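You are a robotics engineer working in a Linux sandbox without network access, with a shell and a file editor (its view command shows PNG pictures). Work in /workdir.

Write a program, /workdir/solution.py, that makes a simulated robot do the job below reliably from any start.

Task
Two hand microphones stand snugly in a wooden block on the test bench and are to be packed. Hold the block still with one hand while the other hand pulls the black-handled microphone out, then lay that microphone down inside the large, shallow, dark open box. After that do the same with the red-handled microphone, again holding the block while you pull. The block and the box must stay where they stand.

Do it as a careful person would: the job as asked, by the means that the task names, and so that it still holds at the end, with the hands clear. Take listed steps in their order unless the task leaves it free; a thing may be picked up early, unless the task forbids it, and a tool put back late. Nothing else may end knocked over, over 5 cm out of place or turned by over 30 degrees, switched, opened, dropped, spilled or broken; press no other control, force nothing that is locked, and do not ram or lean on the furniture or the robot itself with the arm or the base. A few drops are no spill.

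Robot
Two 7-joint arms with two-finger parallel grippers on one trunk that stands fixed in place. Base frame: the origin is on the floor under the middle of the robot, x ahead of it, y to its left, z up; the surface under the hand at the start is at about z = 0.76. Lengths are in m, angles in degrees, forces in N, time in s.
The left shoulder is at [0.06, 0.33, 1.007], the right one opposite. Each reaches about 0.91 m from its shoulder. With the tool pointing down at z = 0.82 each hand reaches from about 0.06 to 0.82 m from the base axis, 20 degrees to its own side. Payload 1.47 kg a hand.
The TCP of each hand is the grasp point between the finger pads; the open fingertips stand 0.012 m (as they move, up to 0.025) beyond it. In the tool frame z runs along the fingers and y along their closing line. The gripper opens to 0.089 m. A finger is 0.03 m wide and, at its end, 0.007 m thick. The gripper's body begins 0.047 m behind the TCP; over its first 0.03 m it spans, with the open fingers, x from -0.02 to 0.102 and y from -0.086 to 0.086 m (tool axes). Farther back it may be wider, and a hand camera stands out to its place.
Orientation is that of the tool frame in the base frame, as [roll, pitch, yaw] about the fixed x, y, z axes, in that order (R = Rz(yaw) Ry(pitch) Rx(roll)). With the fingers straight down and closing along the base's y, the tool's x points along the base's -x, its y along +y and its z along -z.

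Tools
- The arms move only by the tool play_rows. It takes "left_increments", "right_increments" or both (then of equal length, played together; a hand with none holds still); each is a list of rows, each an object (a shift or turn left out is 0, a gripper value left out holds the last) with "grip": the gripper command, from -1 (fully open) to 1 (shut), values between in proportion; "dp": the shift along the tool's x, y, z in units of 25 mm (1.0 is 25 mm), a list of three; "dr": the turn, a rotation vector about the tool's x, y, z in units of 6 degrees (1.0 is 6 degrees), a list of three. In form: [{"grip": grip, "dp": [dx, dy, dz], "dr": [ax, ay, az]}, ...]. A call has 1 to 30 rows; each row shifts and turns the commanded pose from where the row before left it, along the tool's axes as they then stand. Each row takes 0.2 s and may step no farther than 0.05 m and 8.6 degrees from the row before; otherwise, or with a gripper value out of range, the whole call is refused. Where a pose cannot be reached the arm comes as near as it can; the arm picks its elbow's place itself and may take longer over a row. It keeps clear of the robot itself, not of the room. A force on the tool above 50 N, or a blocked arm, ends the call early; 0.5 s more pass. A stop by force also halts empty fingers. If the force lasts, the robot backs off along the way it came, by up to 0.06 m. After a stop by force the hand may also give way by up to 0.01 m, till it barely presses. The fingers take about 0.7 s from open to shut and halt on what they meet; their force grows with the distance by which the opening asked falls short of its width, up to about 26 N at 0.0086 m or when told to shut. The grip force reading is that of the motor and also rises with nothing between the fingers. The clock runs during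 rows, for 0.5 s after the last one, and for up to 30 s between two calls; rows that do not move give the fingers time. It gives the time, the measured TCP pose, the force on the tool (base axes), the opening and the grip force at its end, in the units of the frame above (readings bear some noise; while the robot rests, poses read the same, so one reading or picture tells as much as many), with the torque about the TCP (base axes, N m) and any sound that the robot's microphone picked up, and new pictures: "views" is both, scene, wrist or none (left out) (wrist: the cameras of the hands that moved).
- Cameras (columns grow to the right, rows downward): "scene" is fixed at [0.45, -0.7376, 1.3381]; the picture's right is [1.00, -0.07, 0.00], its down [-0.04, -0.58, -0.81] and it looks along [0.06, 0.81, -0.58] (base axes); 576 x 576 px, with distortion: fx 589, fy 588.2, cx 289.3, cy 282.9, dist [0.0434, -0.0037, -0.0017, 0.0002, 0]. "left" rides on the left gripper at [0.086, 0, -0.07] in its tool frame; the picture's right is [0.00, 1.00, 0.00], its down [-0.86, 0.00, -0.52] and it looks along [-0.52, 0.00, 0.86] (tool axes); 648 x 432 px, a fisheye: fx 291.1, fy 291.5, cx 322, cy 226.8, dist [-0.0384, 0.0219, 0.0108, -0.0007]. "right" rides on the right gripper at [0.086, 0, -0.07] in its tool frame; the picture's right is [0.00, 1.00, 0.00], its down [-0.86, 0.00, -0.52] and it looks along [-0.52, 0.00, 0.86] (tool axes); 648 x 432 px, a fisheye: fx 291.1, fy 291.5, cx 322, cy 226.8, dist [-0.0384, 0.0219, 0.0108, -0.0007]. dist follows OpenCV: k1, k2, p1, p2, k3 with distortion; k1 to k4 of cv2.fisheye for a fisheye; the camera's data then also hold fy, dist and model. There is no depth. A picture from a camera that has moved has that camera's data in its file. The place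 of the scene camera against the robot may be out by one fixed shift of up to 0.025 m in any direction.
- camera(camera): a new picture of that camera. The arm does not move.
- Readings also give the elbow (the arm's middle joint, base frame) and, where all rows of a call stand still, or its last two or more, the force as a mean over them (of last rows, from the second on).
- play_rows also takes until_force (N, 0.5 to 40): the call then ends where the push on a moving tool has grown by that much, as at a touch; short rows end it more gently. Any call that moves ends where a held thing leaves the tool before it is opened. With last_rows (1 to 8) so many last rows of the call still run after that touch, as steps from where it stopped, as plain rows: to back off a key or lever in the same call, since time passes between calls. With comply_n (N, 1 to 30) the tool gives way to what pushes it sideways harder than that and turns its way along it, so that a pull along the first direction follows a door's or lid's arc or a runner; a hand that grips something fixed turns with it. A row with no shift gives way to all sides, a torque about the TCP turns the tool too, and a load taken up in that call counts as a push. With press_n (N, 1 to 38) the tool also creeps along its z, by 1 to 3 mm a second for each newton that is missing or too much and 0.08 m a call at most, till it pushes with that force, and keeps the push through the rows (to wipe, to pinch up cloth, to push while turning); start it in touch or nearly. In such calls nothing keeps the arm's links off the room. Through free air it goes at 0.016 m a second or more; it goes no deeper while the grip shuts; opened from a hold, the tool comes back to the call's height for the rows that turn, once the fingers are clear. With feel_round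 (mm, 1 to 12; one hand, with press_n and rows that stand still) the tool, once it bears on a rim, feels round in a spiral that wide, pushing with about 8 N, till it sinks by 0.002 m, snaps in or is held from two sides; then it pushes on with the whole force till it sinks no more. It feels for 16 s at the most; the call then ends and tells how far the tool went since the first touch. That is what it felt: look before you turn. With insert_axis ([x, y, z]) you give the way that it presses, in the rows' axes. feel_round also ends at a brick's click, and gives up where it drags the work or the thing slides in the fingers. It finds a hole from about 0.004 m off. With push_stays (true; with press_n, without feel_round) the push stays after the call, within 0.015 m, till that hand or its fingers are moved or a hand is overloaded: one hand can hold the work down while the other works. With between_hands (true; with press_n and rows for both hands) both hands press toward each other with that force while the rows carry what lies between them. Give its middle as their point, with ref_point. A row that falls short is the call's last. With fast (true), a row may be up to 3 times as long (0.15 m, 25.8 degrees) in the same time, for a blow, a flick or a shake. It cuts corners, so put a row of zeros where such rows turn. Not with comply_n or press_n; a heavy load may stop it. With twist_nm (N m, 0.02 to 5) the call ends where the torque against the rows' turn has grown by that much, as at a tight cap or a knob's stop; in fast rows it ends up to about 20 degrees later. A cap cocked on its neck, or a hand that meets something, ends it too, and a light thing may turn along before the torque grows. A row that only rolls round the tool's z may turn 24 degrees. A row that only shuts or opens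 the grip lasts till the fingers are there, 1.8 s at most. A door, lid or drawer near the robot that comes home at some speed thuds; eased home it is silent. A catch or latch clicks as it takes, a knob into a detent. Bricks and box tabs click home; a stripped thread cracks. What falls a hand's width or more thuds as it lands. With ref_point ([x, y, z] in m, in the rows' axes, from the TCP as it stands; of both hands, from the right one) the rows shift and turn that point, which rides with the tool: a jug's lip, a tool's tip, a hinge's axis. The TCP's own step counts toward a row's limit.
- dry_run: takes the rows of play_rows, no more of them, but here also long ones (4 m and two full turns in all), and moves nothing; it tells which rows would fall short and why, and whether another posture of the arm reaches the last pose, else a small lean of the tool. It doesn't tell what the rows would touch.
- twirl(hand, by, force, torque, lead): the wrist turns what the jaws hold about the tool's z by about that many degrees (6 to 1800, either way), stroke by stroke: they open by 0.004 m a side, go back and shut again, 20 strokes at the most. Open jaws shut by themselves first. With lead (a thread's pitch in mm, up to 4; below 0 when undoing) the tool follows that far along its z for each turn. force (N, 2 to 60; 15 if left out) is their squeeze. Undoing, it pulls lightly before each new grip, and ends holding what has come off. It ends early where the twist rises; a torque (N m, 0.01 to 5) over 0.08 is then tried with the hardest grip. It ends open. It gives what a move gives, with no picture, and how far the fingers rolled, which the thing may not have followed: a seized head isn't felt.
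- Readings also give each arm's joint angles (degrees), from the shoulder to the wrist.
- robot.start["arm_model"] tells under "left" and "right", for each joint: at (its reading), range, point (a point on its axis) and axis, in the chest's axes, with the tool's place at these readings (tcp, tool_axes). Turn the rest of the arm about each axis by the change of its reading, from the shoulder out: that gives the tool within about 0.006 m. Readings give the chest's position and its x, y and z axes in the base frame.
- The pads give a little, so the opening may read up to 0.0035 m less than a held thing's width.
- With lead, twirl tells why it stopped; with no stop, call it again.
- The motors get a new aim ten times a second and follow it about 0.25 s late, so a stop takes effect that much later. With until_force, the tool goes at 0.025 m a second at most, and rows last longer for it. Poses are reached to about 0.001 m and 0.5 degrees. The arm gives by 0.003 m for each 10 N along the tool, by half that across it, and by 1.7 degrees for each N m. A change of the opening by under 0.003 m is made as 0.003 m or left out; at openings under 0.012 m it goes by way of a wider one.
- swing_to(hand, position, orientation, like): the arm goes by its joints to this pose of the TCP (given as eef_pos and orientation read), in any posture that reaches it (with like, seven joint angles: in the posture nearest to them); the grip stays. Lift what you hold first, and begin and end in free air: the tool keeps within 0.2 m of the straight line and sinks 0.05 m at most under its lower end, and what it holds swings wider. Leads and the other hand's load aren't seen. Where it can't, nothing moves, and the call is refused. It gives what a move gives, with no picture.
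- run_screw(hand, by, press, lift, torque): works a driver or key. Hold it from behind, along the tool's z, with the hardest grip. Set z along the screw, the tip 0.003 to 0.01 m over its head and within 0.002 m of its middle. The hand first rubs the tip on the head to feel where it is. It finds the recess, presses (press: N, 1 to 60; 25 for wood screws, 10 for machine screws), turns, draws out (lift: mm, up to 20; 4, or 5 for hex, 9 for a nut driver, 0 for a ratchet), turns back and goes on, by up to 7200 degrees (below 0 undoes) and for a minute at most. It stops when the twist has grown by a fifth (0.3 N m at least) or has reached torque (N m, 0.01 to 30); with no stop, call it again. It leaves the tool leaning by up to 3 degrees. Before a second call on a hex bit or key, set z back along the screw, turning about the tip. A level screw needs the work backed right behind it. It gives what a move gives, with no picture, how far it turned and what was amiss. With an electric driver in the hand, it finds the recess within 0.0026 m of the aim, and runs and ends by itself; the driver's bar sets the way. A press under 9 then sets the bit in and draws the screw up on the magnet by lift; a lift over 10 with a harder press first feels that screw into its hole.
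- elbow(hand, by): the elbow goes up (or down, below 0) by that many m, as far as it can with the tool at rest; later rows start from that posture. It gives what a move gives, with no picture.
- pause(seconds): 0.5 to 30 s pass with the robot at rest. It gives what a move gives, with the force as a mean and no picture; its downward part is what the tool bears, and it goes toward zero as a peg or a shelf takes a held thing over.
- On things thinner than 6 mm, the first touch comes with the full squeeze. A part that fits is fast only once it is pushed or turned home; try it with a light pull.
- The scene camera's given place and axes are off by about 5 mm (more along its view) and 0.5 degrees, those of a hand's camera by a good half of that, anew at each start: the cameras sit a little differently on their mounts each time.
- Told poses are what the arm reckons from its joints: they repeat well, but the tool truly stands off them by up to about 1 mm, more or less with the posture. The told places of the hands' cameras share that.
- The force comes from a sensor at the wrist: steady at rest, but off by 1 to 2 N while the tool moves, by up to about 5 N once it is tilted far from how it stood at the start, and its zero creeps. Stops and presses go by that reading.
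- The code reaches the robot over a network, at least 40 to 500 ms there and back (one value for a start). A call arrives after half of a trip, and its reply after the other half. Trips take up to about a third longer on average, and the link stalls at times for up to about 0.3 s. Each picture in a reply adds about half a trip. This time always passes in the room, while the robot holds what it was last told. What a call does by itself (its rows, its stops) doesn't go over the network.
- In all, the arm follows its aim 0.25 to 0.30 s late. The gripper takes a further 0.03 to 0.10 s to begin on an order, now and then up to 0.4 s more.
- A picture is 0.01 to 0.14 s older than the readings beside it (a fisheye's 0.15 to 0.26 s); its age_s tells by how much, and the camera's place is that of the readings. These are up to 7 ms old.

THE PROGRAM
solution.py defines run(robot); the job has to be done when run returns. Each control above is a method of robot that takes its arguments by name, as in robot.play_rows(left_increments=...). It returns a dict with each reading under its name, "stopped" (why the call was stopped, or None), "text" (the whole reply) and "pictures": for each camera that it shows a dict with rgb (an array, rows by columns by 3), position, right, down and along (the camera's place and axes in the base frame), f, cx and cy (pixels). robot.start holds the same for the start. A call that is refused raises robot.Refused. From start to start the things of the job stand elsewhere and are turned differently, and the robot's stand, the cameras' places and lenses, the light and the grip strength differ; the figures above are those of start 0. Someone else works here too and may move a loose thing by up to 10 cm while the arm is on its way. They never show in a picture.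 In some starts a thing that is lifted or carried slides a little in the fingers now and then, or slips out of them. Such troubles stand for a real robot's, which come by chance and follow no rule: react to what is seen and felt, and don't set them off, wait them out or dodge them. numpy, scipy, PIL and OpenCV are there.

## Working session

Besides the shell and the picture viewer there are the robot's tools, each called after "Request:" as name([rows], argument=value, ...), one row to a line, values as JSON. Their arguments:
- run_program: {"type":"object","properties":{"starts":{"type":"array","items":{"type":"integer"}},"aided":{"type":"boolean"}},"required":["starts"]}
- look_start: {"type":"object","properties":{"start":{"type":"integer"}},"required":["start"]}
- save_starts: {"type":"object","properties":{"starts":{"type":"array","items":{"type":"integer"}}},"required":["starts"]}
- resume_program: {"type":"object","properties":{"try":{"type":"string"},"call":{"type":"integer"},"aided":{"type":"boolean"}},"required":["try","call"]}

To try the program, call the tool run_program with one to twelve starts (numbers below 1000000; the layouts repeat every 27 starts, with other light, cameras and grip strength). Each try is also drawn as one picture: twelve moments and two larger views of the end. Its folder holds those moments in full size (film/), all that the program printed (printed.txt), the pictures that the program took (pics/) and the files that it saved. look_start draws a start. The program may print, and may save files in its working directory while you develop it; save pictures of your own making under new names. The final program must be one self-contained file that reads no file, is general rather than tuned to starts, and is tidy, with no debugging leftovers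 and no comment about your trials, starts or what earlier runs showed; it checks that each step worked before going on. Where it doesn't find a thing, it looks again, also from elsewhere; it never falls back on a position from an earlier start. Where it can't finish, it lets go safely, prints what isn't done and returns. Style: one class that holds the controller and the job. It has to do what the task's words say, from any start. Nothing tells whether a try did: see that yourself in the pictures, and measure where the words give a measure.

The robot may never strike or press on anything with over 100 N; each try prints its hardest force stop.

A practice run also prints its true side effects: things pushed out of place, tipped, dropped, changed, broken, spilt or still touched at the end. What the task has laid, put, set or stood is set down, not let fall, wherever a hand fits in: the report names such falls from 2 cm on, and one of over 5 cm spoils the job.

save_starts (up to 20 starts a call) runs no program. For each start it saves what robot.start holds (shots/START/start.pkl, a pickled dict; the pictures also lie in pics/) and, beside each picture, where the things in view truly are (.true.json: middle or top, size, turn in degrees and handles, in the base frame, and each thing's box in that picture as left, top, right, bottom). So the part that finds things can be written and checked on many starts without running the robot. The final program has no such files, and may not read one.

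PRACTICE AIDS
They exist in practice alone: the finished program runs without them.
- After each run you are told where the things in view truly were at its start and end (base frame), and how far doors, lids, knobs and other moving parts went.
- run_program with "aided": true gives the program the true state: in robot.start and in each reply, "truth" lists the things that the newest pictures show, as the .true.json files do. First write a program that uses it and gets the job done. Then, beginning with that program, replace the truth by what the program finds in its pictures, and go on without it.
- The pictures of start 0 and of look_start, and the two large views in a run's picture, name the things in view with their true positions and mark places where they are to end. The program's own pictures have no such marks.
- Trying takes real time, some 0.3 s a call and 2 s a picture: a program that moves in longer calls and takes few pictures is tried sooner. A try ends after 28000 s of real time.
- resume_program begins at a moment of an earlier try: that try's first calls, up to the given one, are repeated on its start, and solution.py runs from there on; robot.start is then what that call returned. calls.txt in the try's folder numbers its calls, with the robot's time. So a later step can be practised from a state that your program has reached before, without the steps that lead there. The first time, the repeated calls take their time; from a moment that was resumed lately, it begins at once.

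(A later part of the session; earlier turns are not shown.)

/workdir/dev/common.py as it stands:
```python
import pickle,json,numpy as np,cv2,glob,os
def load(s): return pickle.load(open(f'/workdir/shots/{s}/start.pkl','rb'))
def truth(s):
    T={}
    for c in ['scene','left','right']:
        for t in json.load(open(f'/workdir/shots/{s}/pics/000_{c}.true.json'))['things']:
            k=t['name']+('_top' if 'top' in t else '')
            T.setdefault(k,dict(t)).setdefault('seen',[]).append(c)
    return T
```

View /workdir/dev/m0.png

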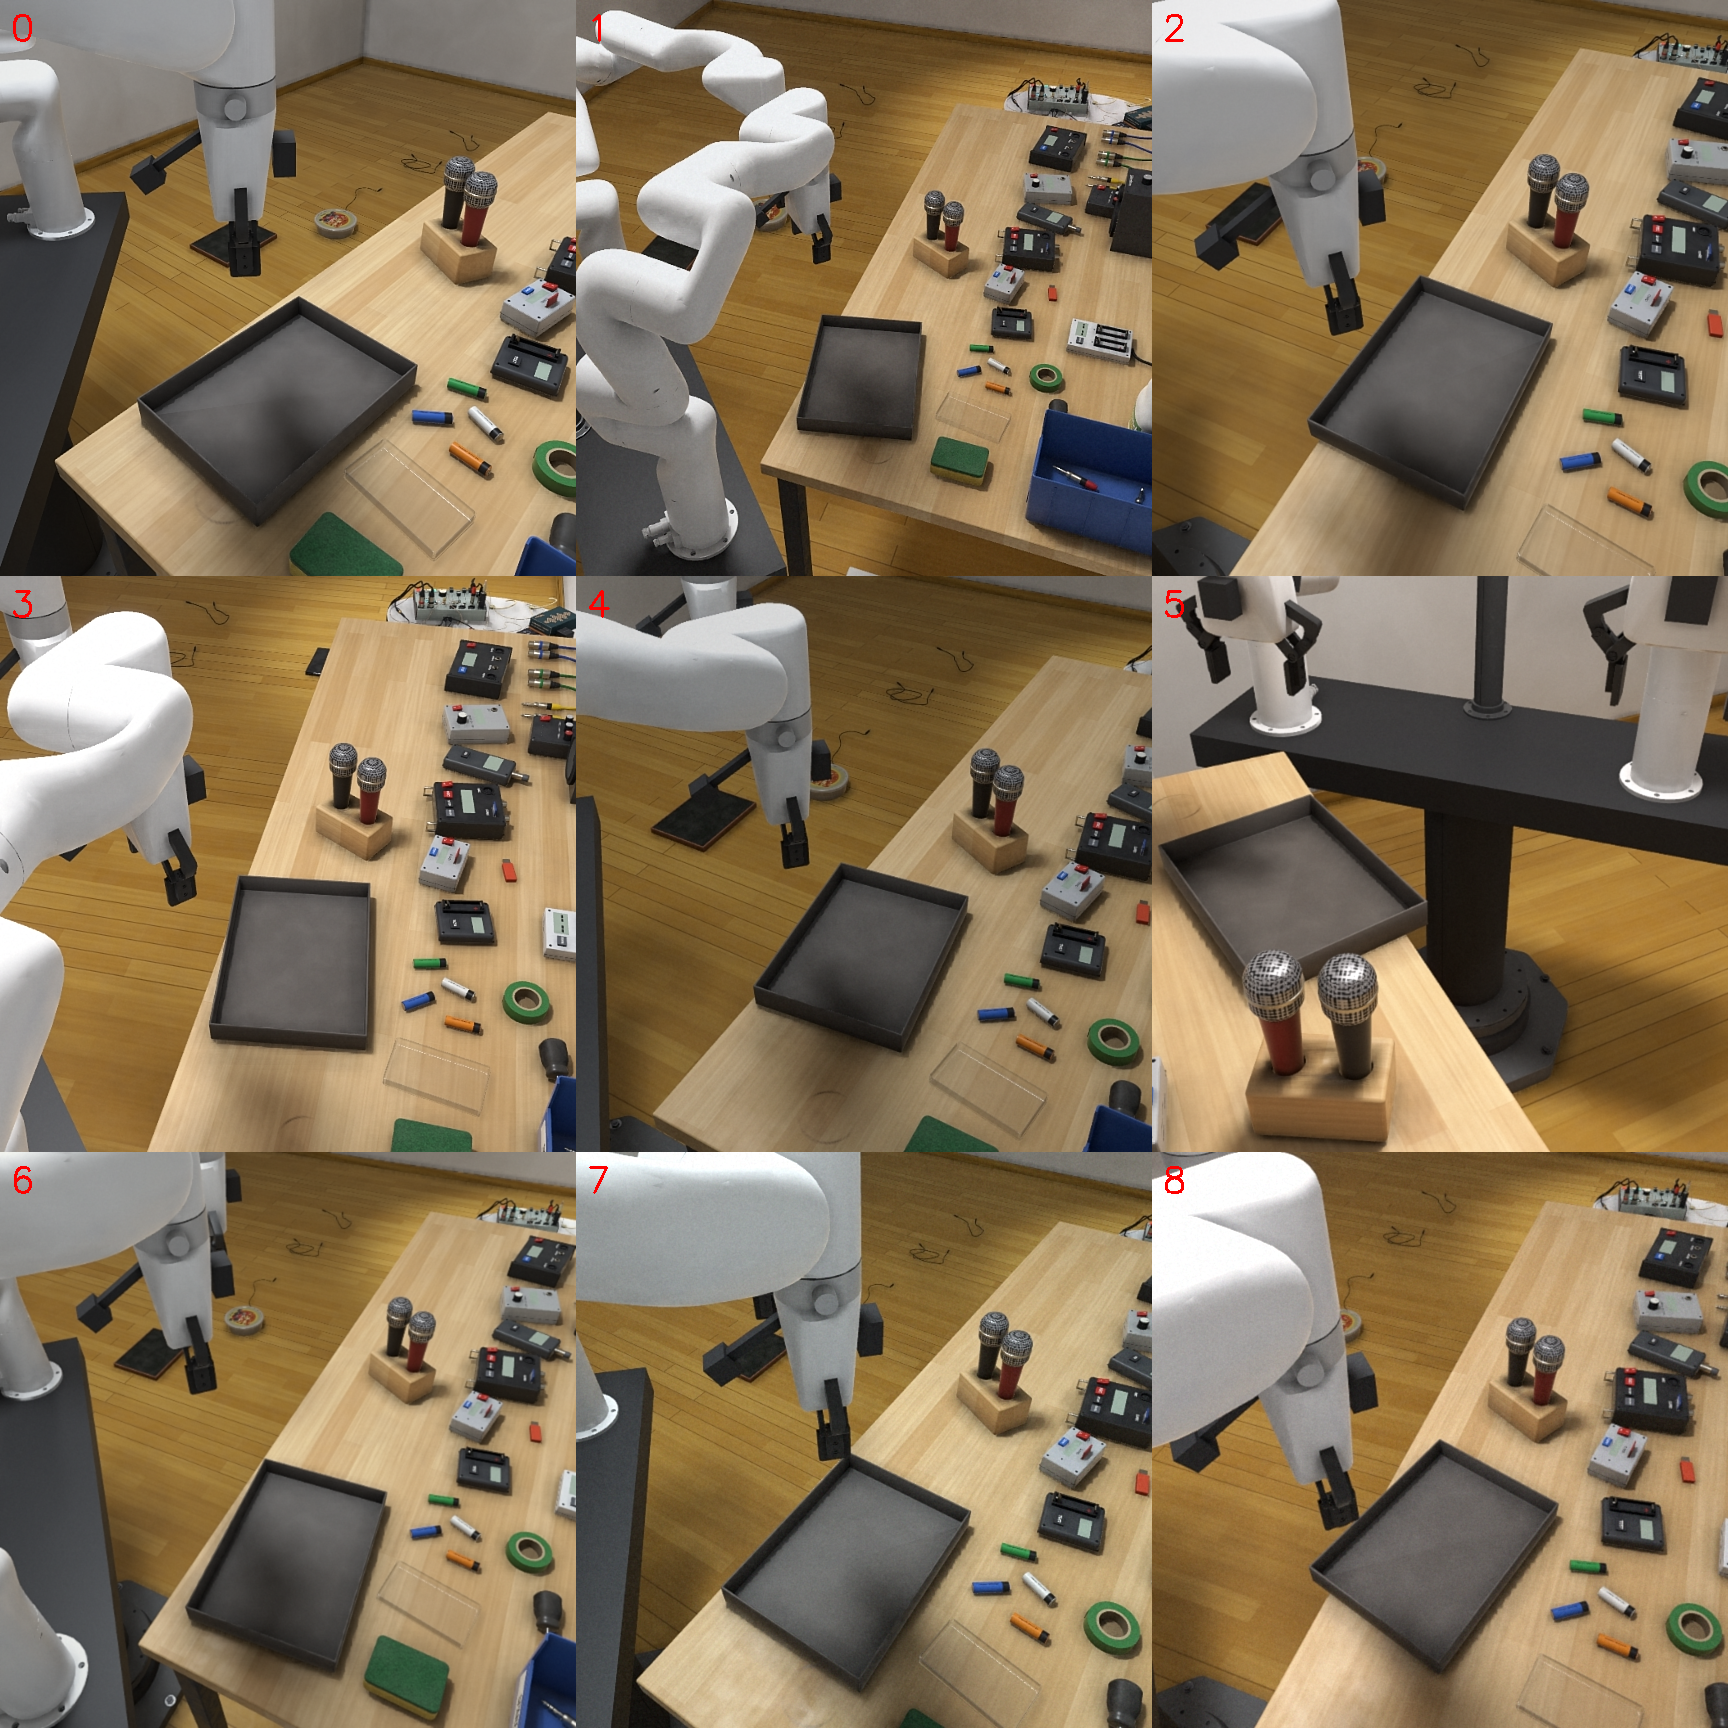

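View /workdir/dev/m9.png

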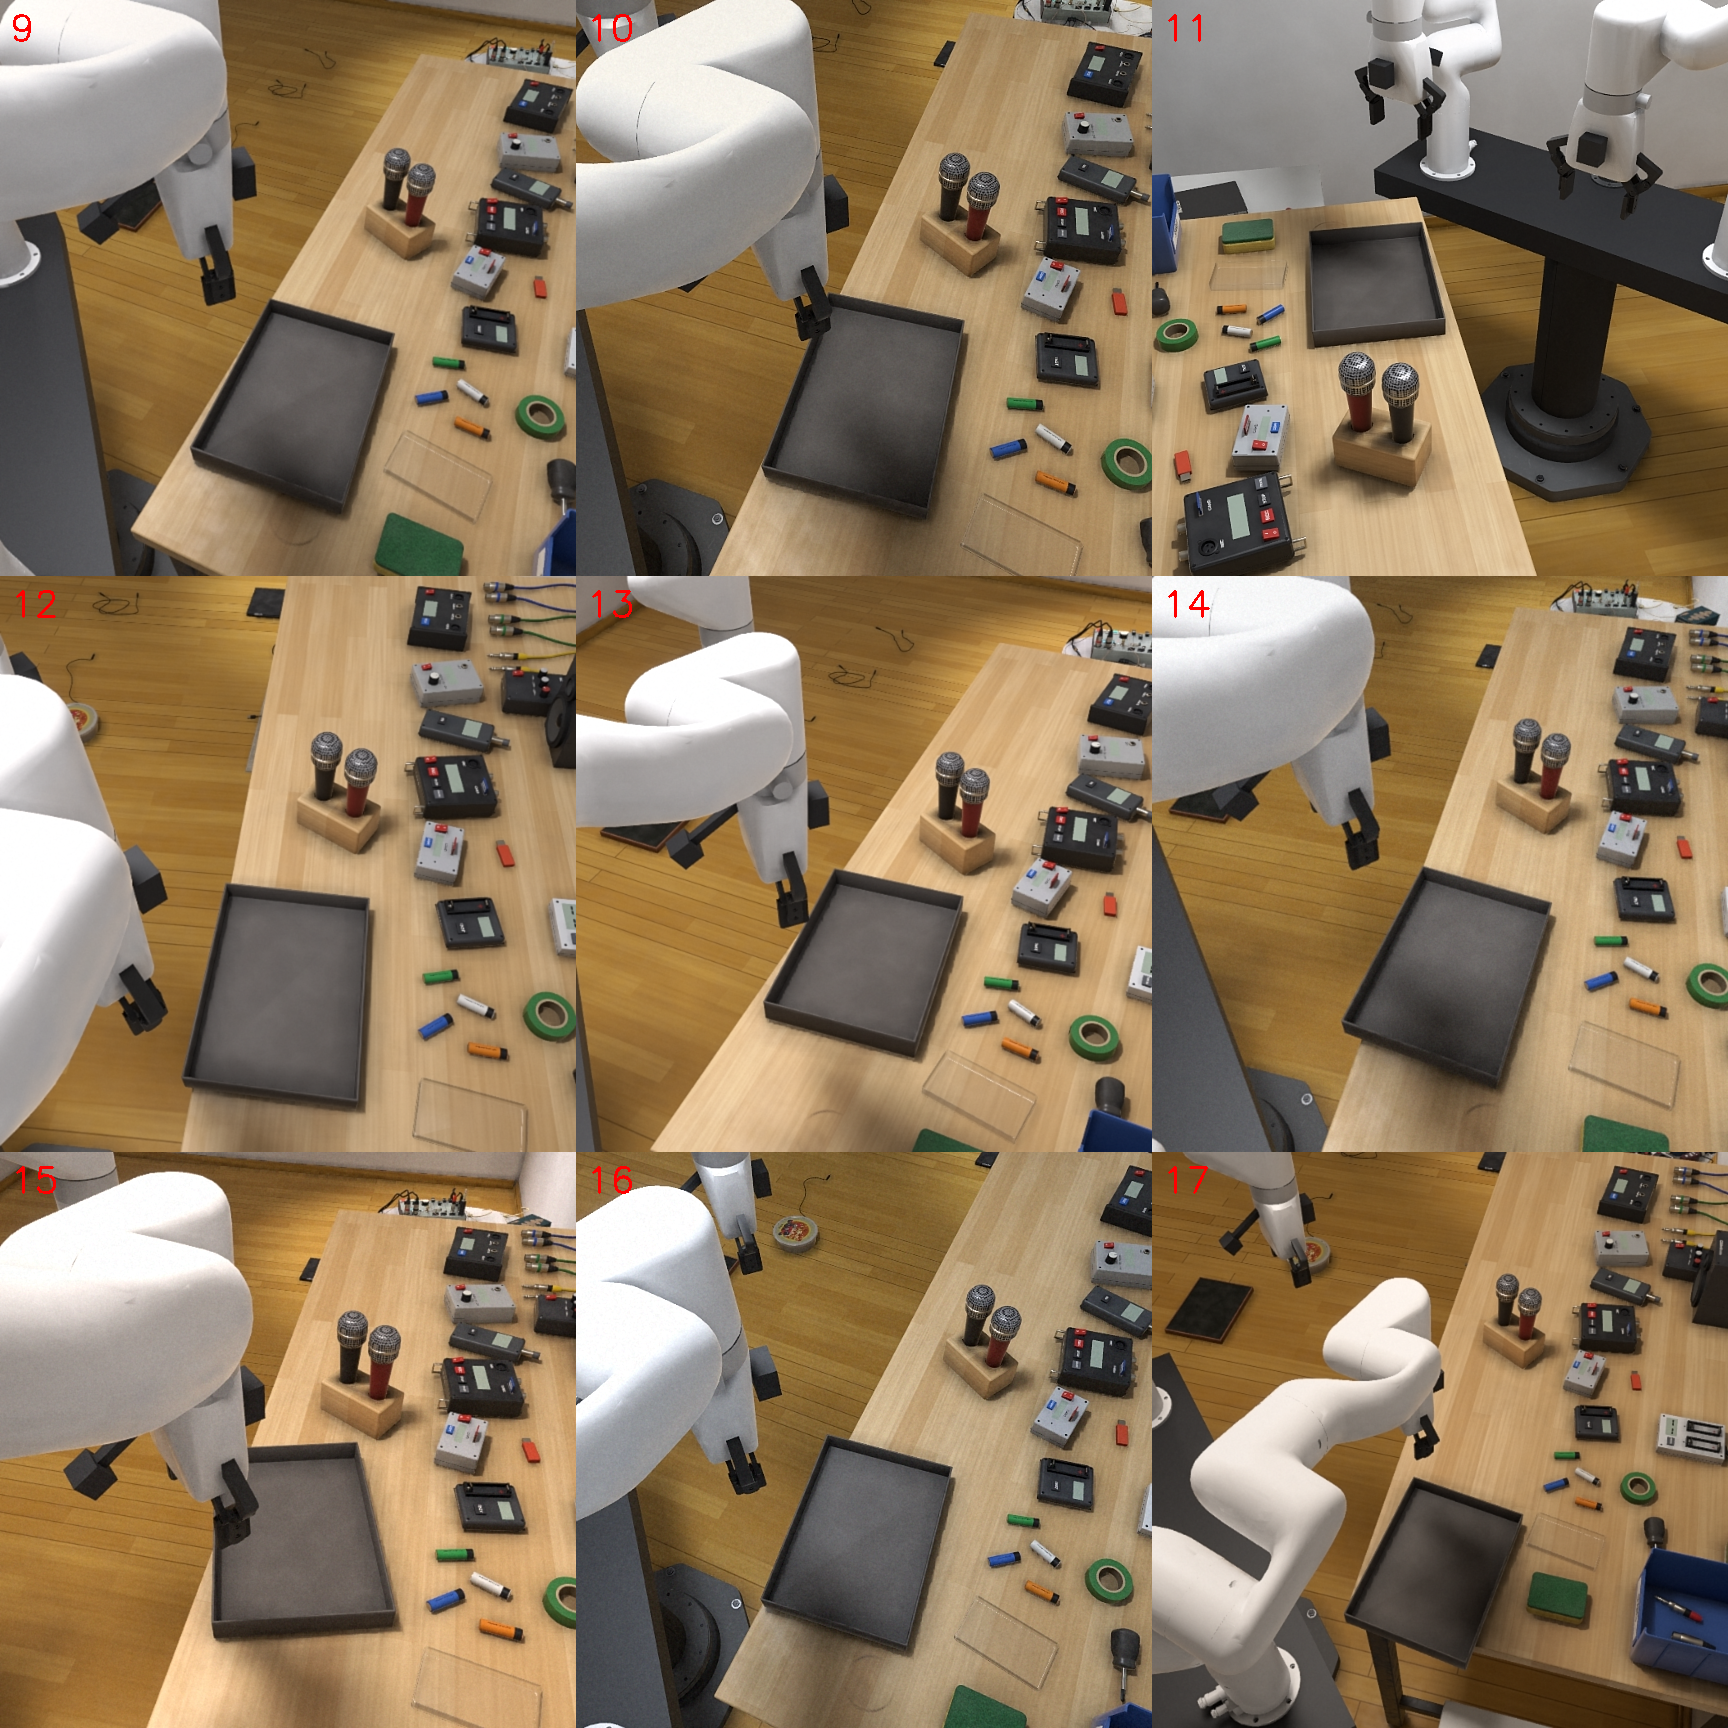

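View /workdir/dev/m18.png

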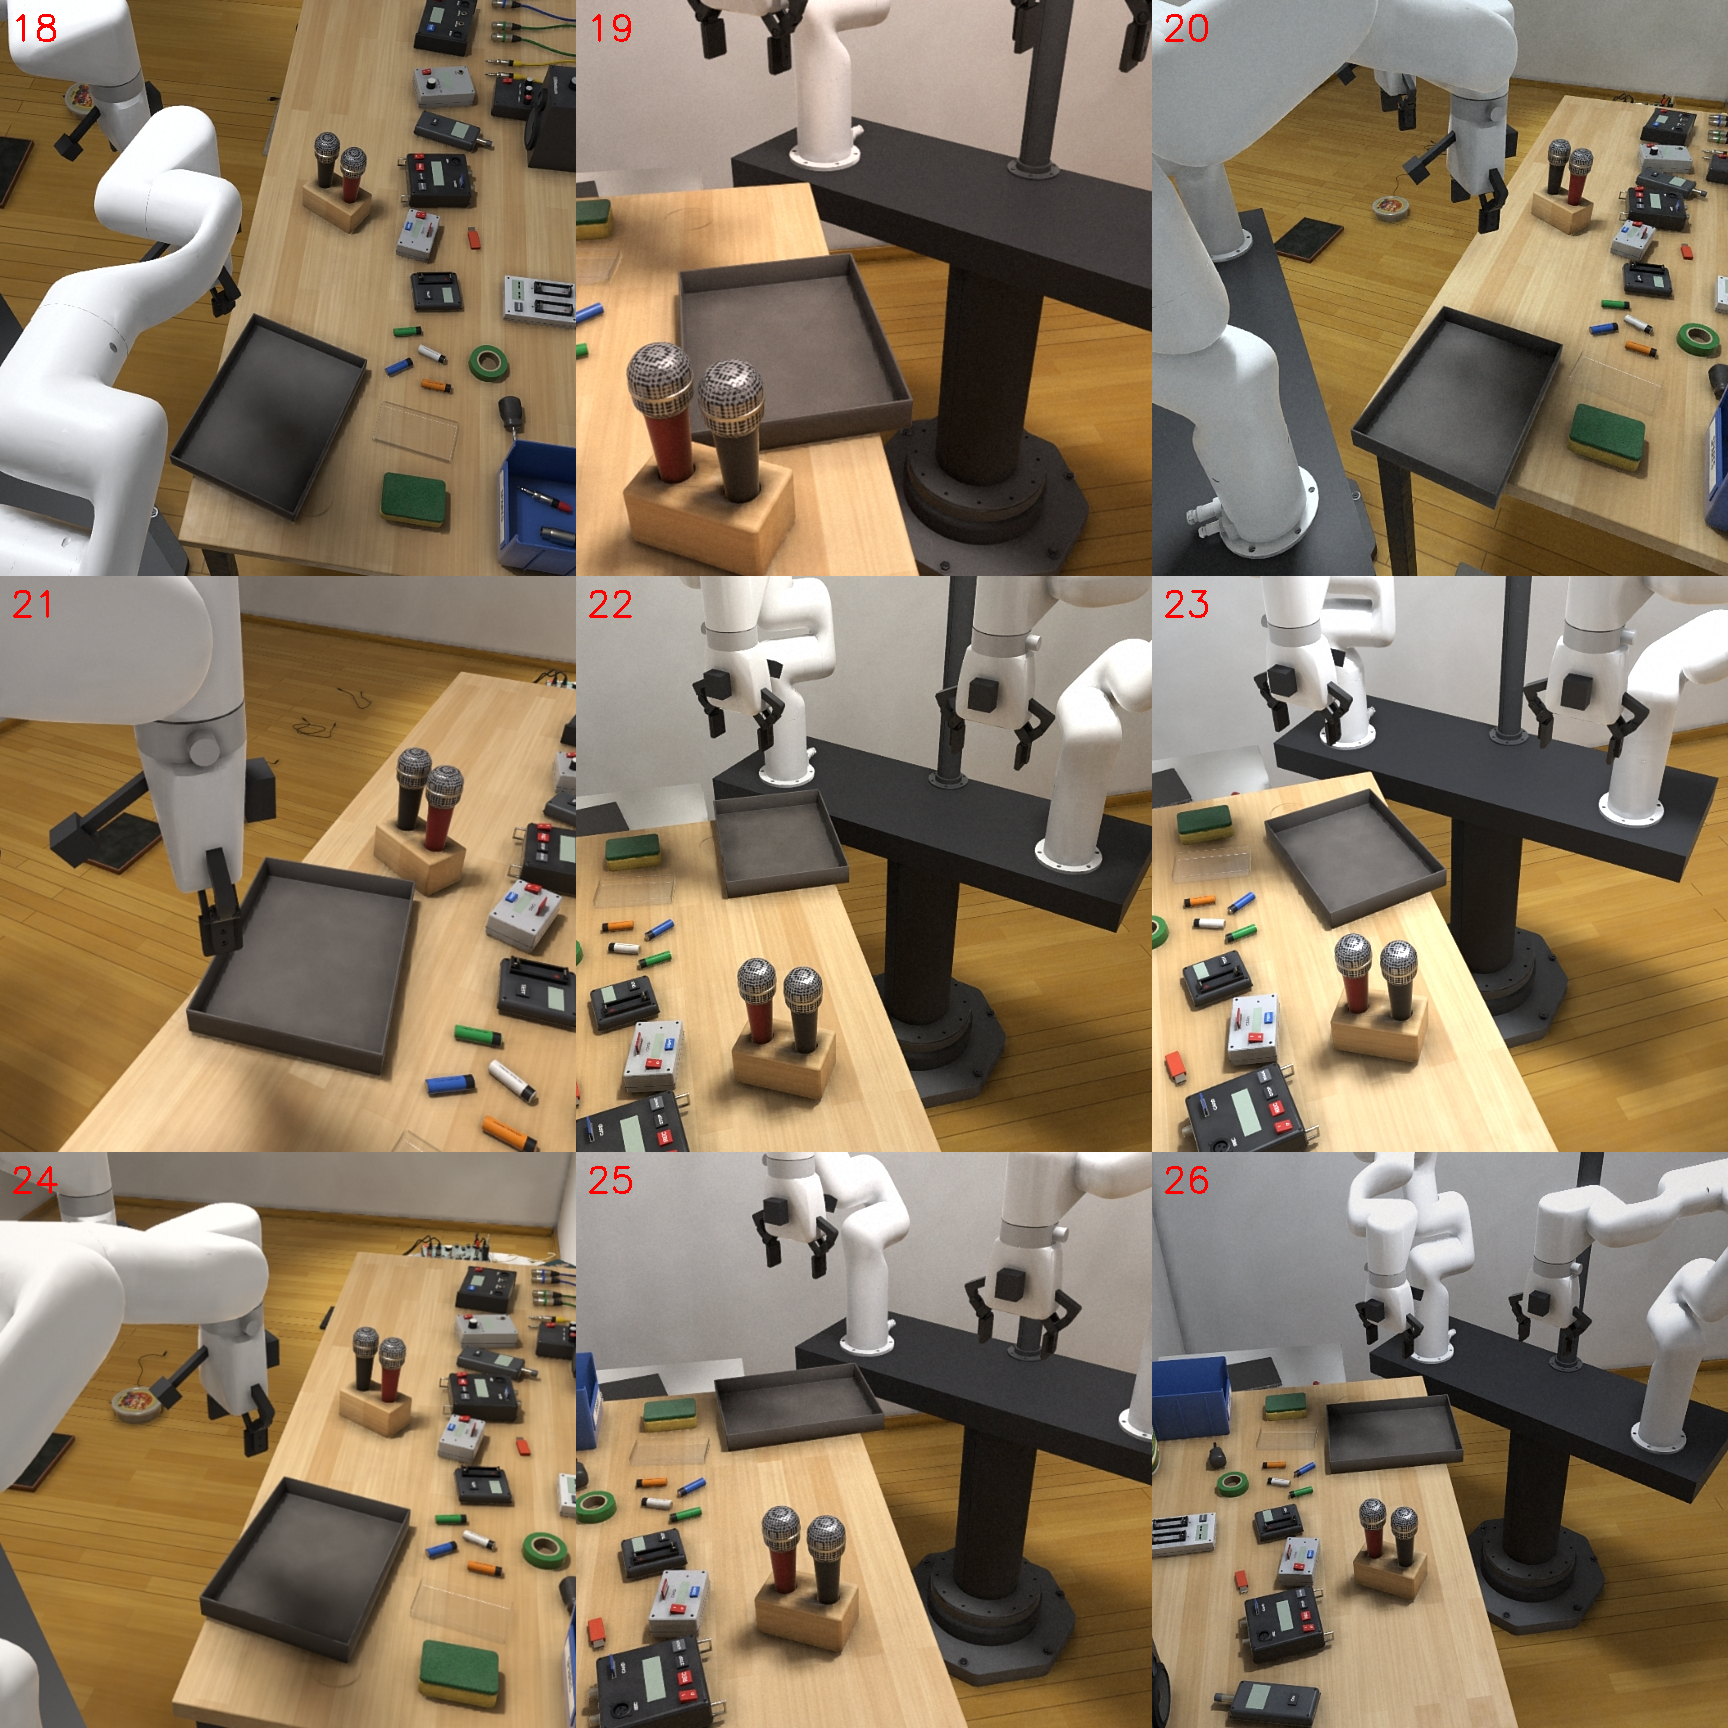

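```bash
cd /workdir/dev; python3 -c "
from common import *
a=load(19)['pictures']['scene']['rgb'][320:576,20:276]
b=load(5)['pictures']['scene']['rgb'][330:576+10,50:306]
b=cv2.copyMakeBorder(b,0,256-b.shape[0],0,0,0)
c=load(21)['pictures']['scene']['rgb'][130:386,30:286]
d=load(23)['pictures']['scene']['rgb'][0:256,300:556]
M=np.vstack([np.hstack([a,b]),np.hstack([c,d])])
cv2.imwrite('z.png',cv2.resize(M,None,fx=2.5,fy=2.5,interpolation=cv2.INTER_CUBIC)[:,:,::-1])
M=np.vstack([np.hstack([load(s)['pictures'][c]['rgb'] for c in ('left','right')]) for s in (13,20,25)])
cv2.imwrite('z2.png',M[:,:,::-1])
"
```

```text
(no output)
```

View /workdir/dev/z.png

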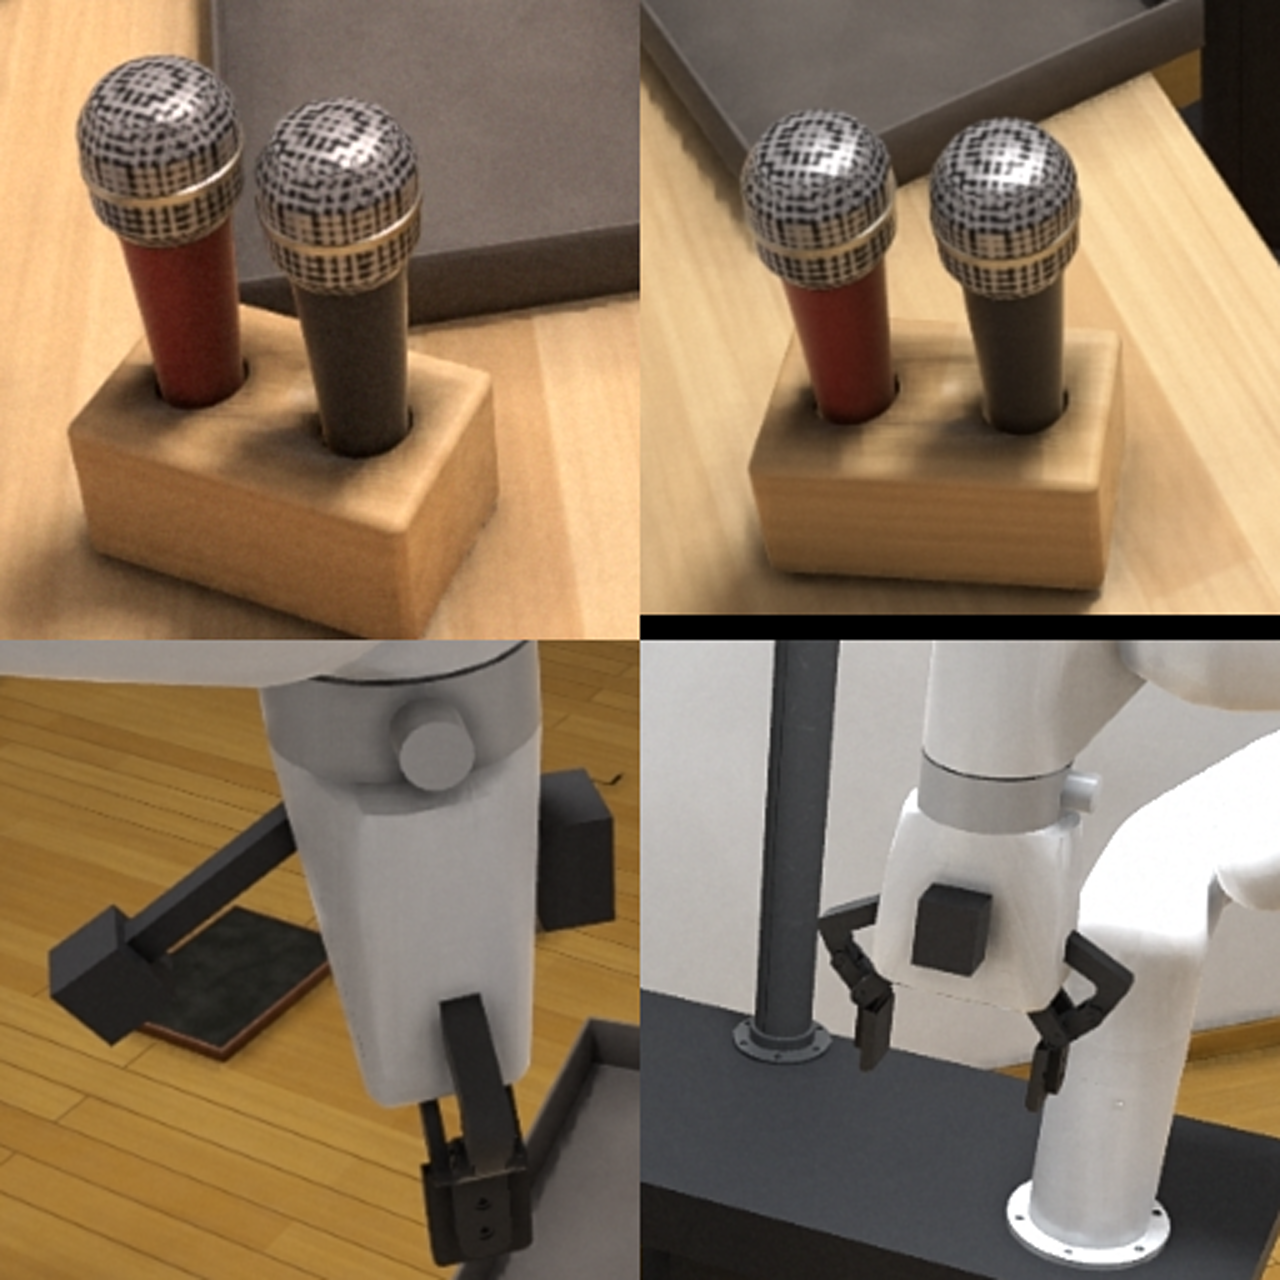

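View /workdir/dev/z2.png

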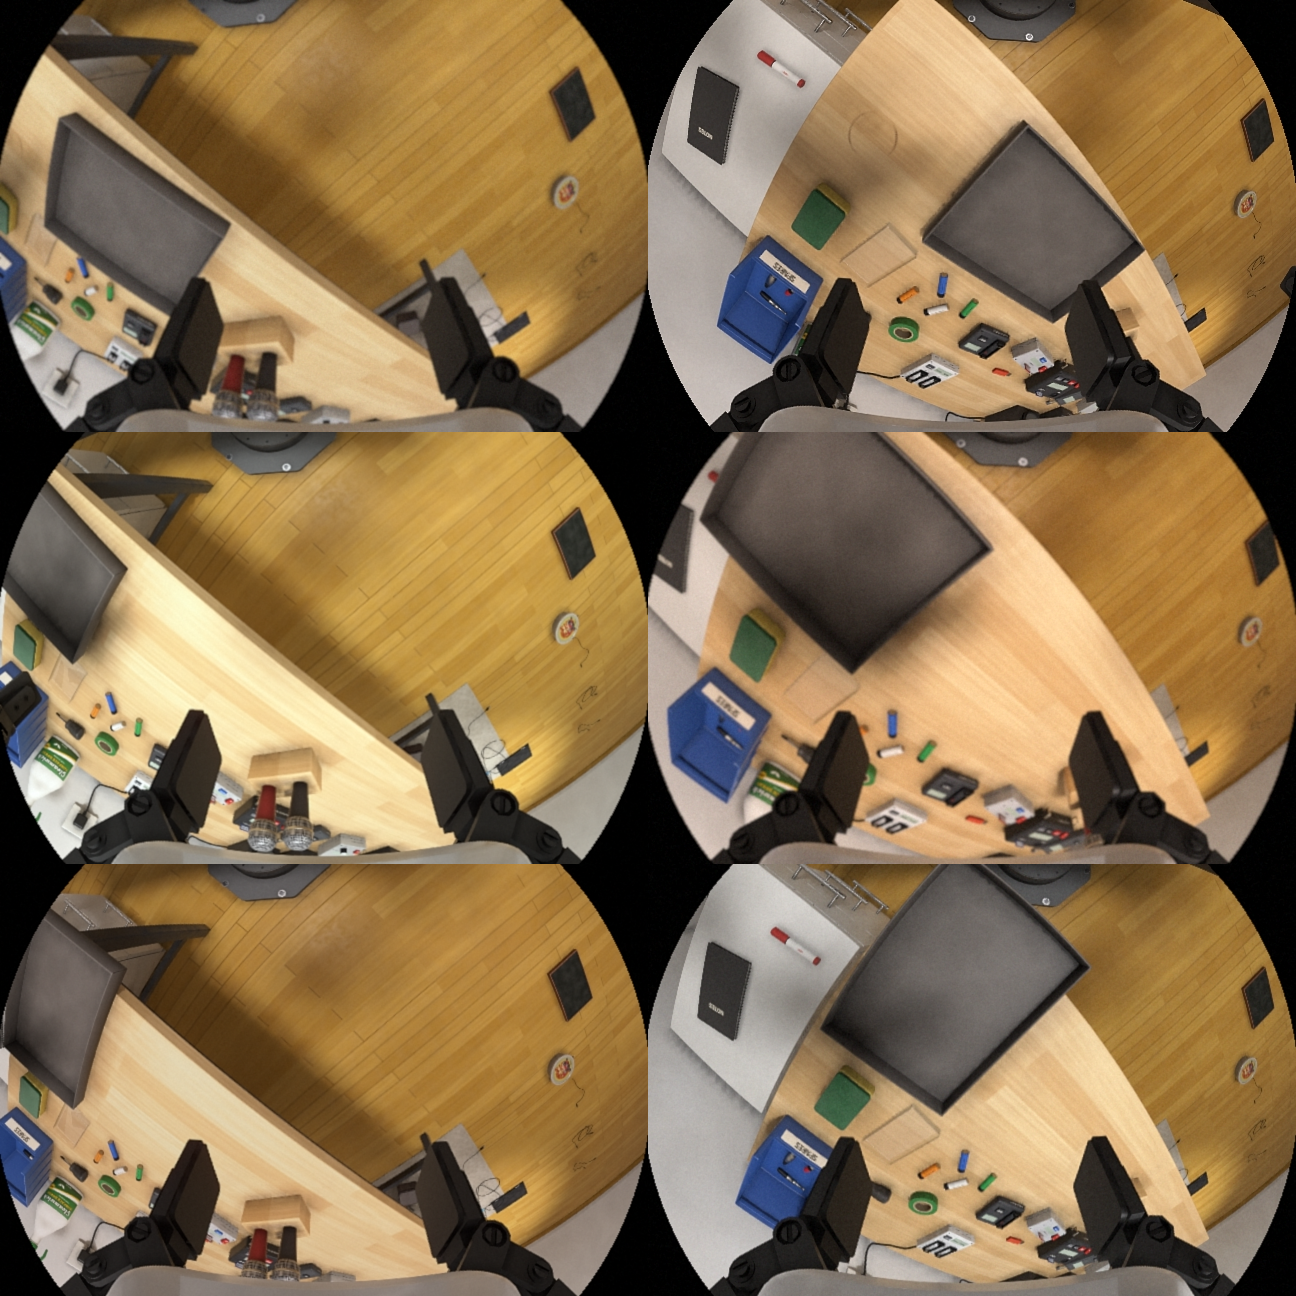

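```bash
cd /workdir/dev; cat > kin.py <<'E'
import numpy as np
from scipy.spatial.transform import Rotation as Rot
def rotv(v): return Rot.from_rotvec(v).as_matrix()
def rot(axis,ang):
    x,y,z=axis;K=np.array([[0,-z,y],[z,0,-x],[-y,x,0]])
    return np.eye(3)+np.sin(ang)*K+(1-np.cos(ang))*K@K
class Arm:
    def __init__(s,m,chest):
        s.at=np.radians(m['at']);s.rng=np.radians(m['range']);s.pt=np.array(m['point'])+chest
        s.ax=np.array(m['axis']);s.ax/=np.linalg.norm(s.ax,axis=1)[:,None]
        s.tcp=np.array(m['tcp'])+chest;s.R=Rot.from_matrix(np.array(m['tool_axes']).T).as_matrix()
    def fk(s,q):
        R=np.eye(3);t=np.zeros(3);P=[];A=[]
        for i in range(7):
            P.append(R@s.pt[i]+t);A.append(R@s.ax[i])
            Ri=rot(s.ax[i],q[i]-s.at[i]);t=t+R@(s.pt[i]-Ri@s.pt[i]);R=R@Ri
        return R@s.tcp+t,R@s.R,np.array(P),np.array(A)
    def ik(s,p,R,q,n=80):
        q=q.copy()
        for k in range(n):
            pp,RR,P,A=s.fk(q)
            e=np.r_[p-pp,0.2*Rot.from_matrix(R@RR.T).as_rotvec()]
            if np.linalg.norm(e)<2e-4: break
            J=np.vstack([np.cross(A,pp-P).T,0.2*A.T])
            dq=J.T@np.linalg.solve(J@J.T+(1e-4+0.05*e@e)*np.eye(6),e)
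            dq*=min(1,0.3/np.abs(dq).max())
            q=np.clip(q+dq,s.rng[:,0]+.05,s.rng[:,1]-.05)
        return q,np.linalg.norm(e)
def aim(heading,pitch,roll=0):
    "tool z at heading, pitched down; roll 0: camera up"
    h,p=np.radians([heading,pitch])
    z=np.array([np.cos(h)*np.cos(p),np.sin(h)*np.cos(p),-np.sin(p)])
    x=np.array([np.cos(h)*np.sin(p),np.sin(h)*np.sin(p),np.cos(p)])
    return np.c_[x,np.cross(z,x),z]@rot([0,0,1],np.radians(roll))
E
cat > t1.py <<'E'
from common import *
from kin import *
d=load(0);ch=np.array(d['chest position'])
L=Arm(d['arm_model']['left'],ch);Rr=Arm(d['arm_model']['right'],ch)
print(L.fk(L.at)[:2])
rng=np.random.default_rng(0)
def solve(A,p,R):
    best=None
    for k in range(6):
        q0=A.at.copy();q0[6]=rng.uniform(-2,2)
        if k>1:q0+=rng.normal(0,.5,7)
        q,e=A.ik(p,R,q0)
        if e<1e-3:return q
    return None
u=np.array([.259,-.966,0]);n=np.array([.966,.259,0])
for c in [(0.785,0.035),(0.82,0.071),(0.785,0.177),(0.856,0.106)]:
    c=np.r_[c,0]
    print('block',c)
    for name,A,pt,dep,hs in [('L black',L,c-.03*u+[0,0,.87],.012,range(-90,31,15)),('L red',L,c+.03*u+[0,0,.87],.012,range(-90,31,15)),('R press',Rr,c+.05*u-.025*n+[0,0,.83],.025,range(-15,106,15)),('R black',Rr,c-.03*u+[0,0,.87],.012,range(-15,106,15)),('L grip',L,c-.045*u+[0,0,.795],.005,range(-90,31,15))]:
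        print(name,list(hs))
        for pitch in (0,15,30,45,60):
            row=''
            for h in hs:
                R=aim(h,pitch);q=solve(A,pt-dep*R[:,2],R)
                row+='  .  ' if q is None else '%4d '%np.degrees(q[3])
            print('  ',pitch,'\t',row)
E
time python3 t1.py
```

```text
(array([0.4256, 0.1819, 1.0279]), array([[-9.99999815e-01, -9.98499691e-05,  6.00024814e-04],
       [-1.00149969e-04,  9.99999870e-01, -4.99969845e-04],
       [-5.99974814e-04, -5.00029845e-04, -9.99999695e-01]]))
block [0.785 0.035 0.   ]
L black [-90, -75, -60, -45, -30, -15, 0, 15, 30]
   0 	   .    70   89   87   83   97   82   92   76 
   15 	   35   74   91   73   94   98   86   89   77 
   30 	   34   67   82   88   99   98   91   85   78 
   45 	   22   61   76   82   92   87   90   83   69 
   60 	   .    48   66   70   77   78   73   69   55 
L red [-90, -75, -60, -45, -30, -15, 0, 15, 30]
   0 	   .    58   79   53   74   81   79   72   54 
   15 	   .    63   77   64   80   88   77   74   58 
   30 	   .    56   72   76   76   88   84   75   55 
   45 	   .    46   64   73   77   80   73   66   45 
   60 	   .    .    45   56   60   62   57   44   .  
R press [-15, 0, 15, 30, 45, 60, 75, 90, 105]
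   0 	   79   89   83   82   62   87   64   .    .  
   15 	   82   89   96   92   92   84   70   20   .  
   30 	   86   94   94   82   86   81   67   33   .  
   45 	   79   88   91   83   88   74   61   21   .  
   60 	   63   71   75   75   71   65   47   .    .  
R black [-15, 0, 15, 30, 45, 60, 75, 90, 105]
   0 	   63   78   60   68   60   .    57   .    .  
   15 	   63   78   62   80   76   78   60   .    .  
   30 	   62   73   80   83   69   68   57   .    .  
   45 	   49   66   73   75   68   62   42   .    .  
   60 	   .    39   51   52   48   33   .    .    .  
L grip [-90, -75, -60, -45, -30, -15, 0, 15, 30]
   0 	   .    63   83   48   86   76   78   86   69 
   15 	   .    69   83   91   95   89   81   84   74 
   30 	   32   65   79   86   91   95   91   89   77 
   45 	   34   62   76   81   82   89   90   80   71 
   60 	   26   54   67   72   79   77   76   72   63 
block [0.82  0.071 0.   ]
L black [-90, -75, -60, -45, -30, -15, 0, 15, 30]
   0 	   .    52   78   42   73   84   89   87   70 
   15 	   .    56   77   57   79   85   94   81   74 
   30 	   .    56   72   81   92   93   91   86   71 
   45 	   .    43   66   74   84   81   82   76   64 
   60 	   .    .    48   62   66   69   65   60   46 
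L red [-90, -75, -60, -45, -30, -15, 0, 15, 30]
   0 	   .    36   69   79   62   74   52   68   48 
   15 	   .    44   71   77   78   78   77   75   53 
   30 	   .    35   61   70   60   82   75   71   50 
   45 	   .    .    52   68   73   71   67   57   31 
   60 	   .    .    .    43   50   50   45   .    .  
R press [-15, 0, 15, 30, 45, 60, 75, 90, 105]
   0 	   66   .    60   64   80   72   42   .    .  
   15 	   66   78   67   76   77   69   48   .    .  
   30 	   67   74   67   76   70   69   45   .    .  
   45 	   55   69   75   69   65   57   33   .    .  
   60 	   .    43   51   51   46   22   .    .    .  
R black [-15, 0, 15, 30, 45, 60, 75, 90, 105]
   0 	   .    54   52   48   62   .    .    .    .  
   15 	   .    56   43   60   44   52   .    .    .  
   30 	   .    51   55   60   56   45   .    .    .  
   45 	   .    .    46   50   41   .    .    .    .  
   60 	   .    .    .    .    .    .    .    .    .  
L grip [-90, -75, -60, -45, -30, -15, 0, 15, 30]
   0 	   .    39   71   .    76   67   63   75   66 
   15 	   .    48   75   40   72   83   89   85   73 
   30 	   .    53   69   78   79   74   86   82   73 
   45 	   .    45   64   74   84   85   77   75   64 
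   60 	   .    28   54   63   67   70   71   64   52 
block [0.785 0.177 0.   ]
L black [-90, -75, -60, -45, -30, -15, 0, 15, 30]
   0 	   .    66   89   61  106   97  103  108   92 
   15 	   .    71   90  104   94  105  106  102  101 
   30 	   25   71   88   64   91  107  108  105   99 
   45 	   29   68   84   90   93   95  100  100   90 
   60 	   26   57   70   83   84   87   90   86   79 
L red [-90, -75, -60, -45, -30, -15, 0, 15, 30]
   0 	   .    63   85   57   96   92  102   99   88 
   15 	   .    67   85   65  103   99   95   78   88 
   30 	   .    67   84   89   92  101  102   92   86 
   45 	   .    61   74   83   87   95   89   88   81 
   60 	   .    46   63   71   78   80   81   76   68 
R press [-15, 0, 15, 30, 45, 60, 75, 90, 105]
   0 	   35   62   69   52   35   .    48   .    .  
   15 	   43   64   56   71   69   66   51   .    .  
   30 	   40   61   73   72   63   66   47   .    .  
   45 	   .    51   63   62   64   54   31   .    .  
   60 	   .    .    22   35   28   .    .    .    .  
R black [-15, 0, 15, 30, 45, 60, 75, 90, 105]
   0 	   .    .    38   32   32   36   .    .    .  
   15 	   .    .    36   38   29   36   .    .    .  
   30 	   .    .    31   43   38   25   .    .    .  
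   45 	   .    .    .    .    .    .    .    .    .  
   60 	   .    .    .    .    .    .    .    .    .  
L grip [-90, -75, -60, -45, -30, -15, 0, 15, 30]
   0 	   .    57   82   94   73   92   97   98   88 
   15 	   .    64   85   60  101  102  104  104   95 
   30 	   .    65   86   61   97  102  103  102   91 
   45 	   35   64   85   89   91  100   99   99   93 
   60 	   44   61   74   80   85   90   88   89   84 
block [0.856 0.106 0.   ]
L black [-90, -75, -60, -45, -30, -15, 0, 15, 30]
   0 	   .    .    64   80   56   76   68   72   66 
   15 	   .    .    66   80   70   83   78   82   67 
   30 	   .    .    58   71   74   85   84   79   63 
   45 	   .    .    49   65   71   71   75   67   55 
   60 	   .    .    .    41   53   55   54   44   .  
L red [-90, -75, -60, -45, -30, -15, 0, 15, 30]
   0 	   .    .    50   70   41   61   73   .    39 
   15 	   .    .    56   62   68   72   67   67   45 
   30 	   .    .    45   60   64   72   64   59   38 
   45 	   .    .    .    49   58   64   60   49   .  
   60 	   .    .    .    .    .    22   .    .    .  
R press [-15, 0, 15, 30, 45, 60, 75, 90, 105]
   0 	   .    51   .    27   57   42   .    .    .  
   15 	   35   53   52   57   51   48   .    .    .  
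   30 	   .    56   62   49   51   40   .    .    .  
   45 	   .    34   49   47   44   .    .    .    .  
   60 	   .    .    .    .    .    .    .    .    .  
R black [-15, 0, 15, 30, 45, 60, 75, 90, 105]
   0 	   .    .    .    .    .    .    .    .    .  
   15 	   .    .    .    .    .    .    .    .    .  
   30 	   .    .    .    .    .    .    .    .    .  
   45 	   .    .    .    .    .    .    .    .    .  
   60 	   .    .    .    .    .    .    .    .    .  
L grip [-90, -75, -60, -45, -30, -15, 0, 15, 30]
   0 	   .    .    54   69   46   59   57   72   59 
   15 	   .    .    57   69   57   75   69   77   64 
   30 	   .    .    54   68   75   72   80   76   65 
   45 	   .    .    47   63   69   74   75   69   56 
   60 	   .    .    .    45   57   57   57   51   33 
real	0m31.593s
user	0m30.826s
sys	0m0.158s
```

```bash
cd /workdir/dev; cat > lib.py <<'E'
import pickle,time
class Dev:
    def __init__(s,robot):
        s.r=robot;s.last=robot.start;s.n=0
        if 'arm_model' in robot.start:
            ch=np.array(robot.start['chest position'])
            s.arm={h:Arm(robot.start['arm_model'][h],ch) for h in('left','right')}
    def call(s,name,**k):
        o=getattr(s.r,name)(**k)
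        if 'left_eef_pos' in o: s.last=o
        if o.get('pictures'):
            s.n+=1;pickle.dump(o,open(f'o{s.n:02d}.pkl','wb'))
        return o
    def pose(s,h):
        return np.array(s.last[h+'_eef_pos']),Rot.from_euler('xyz',s.last[h+'_orientation'],degrees=True).as_matrix()
    def q(s,h): return np.radians(s.last[h+'_joint angles'])
    def rows(s,h,p,R,step=.03,turn=7,n=1):
        p0,R0=s.pose(h);R=R0 if R is None else R
        rv=Rot.from_matrix(R0.T@R).as_rotvec()
        n=int(max(n,np.ceil(np.linalg.norm(p-p0)/step),np.ceil(np.degrees(np.linalg.norm(rv))/turn)))
        return [{'dp':((R0@rotv(rv*i/n)).T@(p-p0)/n/.025).tolist(),'dr':(np.degrees(rv)/n/6).tolist()} for i in range(n)]
    def show(s,tag,h=None):
        o=s.last
        for h in ([h] if h else ['left','right']):
            print(f"[{tag}] t={o['time']} {h} p={o[h+'_eef_pos']} o={o[h+'_orientation']} F={o[h+'_wrist_force']} T={o[h+'_wrist_torque']} w={o[h+'_opening']} g={o[h+'_finger_force']} q={o[h+'_joint angles']} stop={o['stopped']}")
        extra=[l for l in o['text'].split('\n') if not l.startswith(('left_','right_','chest','time'))]
        if extra: print('    ',extra)
    def move(s,h,p,R=None,step=.03,turn=7,grip=None,tag='move',**k):
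        rows=s.rows(h,np.array(p),R,step,turn)
        if grip is not None: rows[0]['grip']=grip
        while rows:
            o=s.call('play_rows',**{h+'_increments':rows[:30]},**(k if len(rows)<=30 else {a:b for a,b in k.items() if a!='views'}));rows=rows[30:]
            if o['stopped']:break
        s.show(tag,h);return o
    def grip(s,h,g,tag='grip',**k):
        o=s.call('play_rows',**{h+'_increments':[{'grip':g}]},**k);s.show(tag,h);return o
    def swing(s,h,p,R,like=None):
        k={} if like is None else {'like':np.degrees(like).tolist()}
        o=s.call('swing_to',hand=h,position=list(map(float,p)),orientation=Rot.from_matrix(R).as_euler('xyz',degrees=True).tolist(),**k);s.show('swing',h);return o
    def truth(s):
        return {t['name']+('_top' if 'top' in t else ''):t for t in s.last['truth']['things']} if isinstance(s.last['truth'],dict) else {t['name']+('_top' if 'top' in t else ''):t for t in s.last['truth']}
def G(w): return float(np.clip(1-2*w/0.089,-1,1))
UP=np.array([0,0,1.])
E
cat > e1.py <<'E'
def run(robot):
    D=Dev(robot)
    print(type(robot.start['truth']),str(robot.start['truth'])[:300])
    T=D.truth()
    c=np.array(T['microphone block']['centre']);c[2]=0
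    a=np.radians(T['microphone block']['yaw']);u=np.array([np.cos(a),np.sin(a),0]);n=np.cross(UP,u)
    K=c-.03*u+.868*UP;Q=c+.03*u+.868*UP
    RL=aim(-45,15)
    p=K-.17*RL[:,2]
    print(robot.dry_run(left_increments=D.rows('left',p,RL,step=1,turn=30)))
    D.move('left',p,RL,views='both')
    RR=aim(45,25)
    tip=c+.048*u-.022*n+.82*UP
    pr=tip-.0245*RR[:,2]+.015*RR[:,0]
    D.move('right',pr-.14*RR[:,2]+.02*UP,RR,views='both')
    D.grip('right',1)
    D.move('right',pr+.012*UP,RR,views='both')
    o=D.move('right',pr-.01*UP,RR,until_force=6,step=.005);print(o['text'])
    o=D.call('play_rows',right_increments=[{}]*6,press_n=20,push_stays=True,insert_axis=(RR.T@-UP).tolist(),views='both');print(o['text'])
    D.grip('left',G(.06))
    D.move('left',K-.07*RL[:,2],RL,views='both')
    D.move('left',K-.012*RL[:,2],RL,step=.015,views='both');D.show('x')
    D.grip('left',1,views='both');D.show('x')
    for i in range(8):
        D.move('left',D.pose('left')[0]+(.003 if i<3 else .012)*UP,RL,tag='pull');D.show('x','right')
    D.call('pause',seconds=1);D.show('x')
    D.call('play_rows',left_increments=[{}],views='both')
E
cat kin.py lib.py e1.py > ../solution.py
```

```text
(no output)
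```

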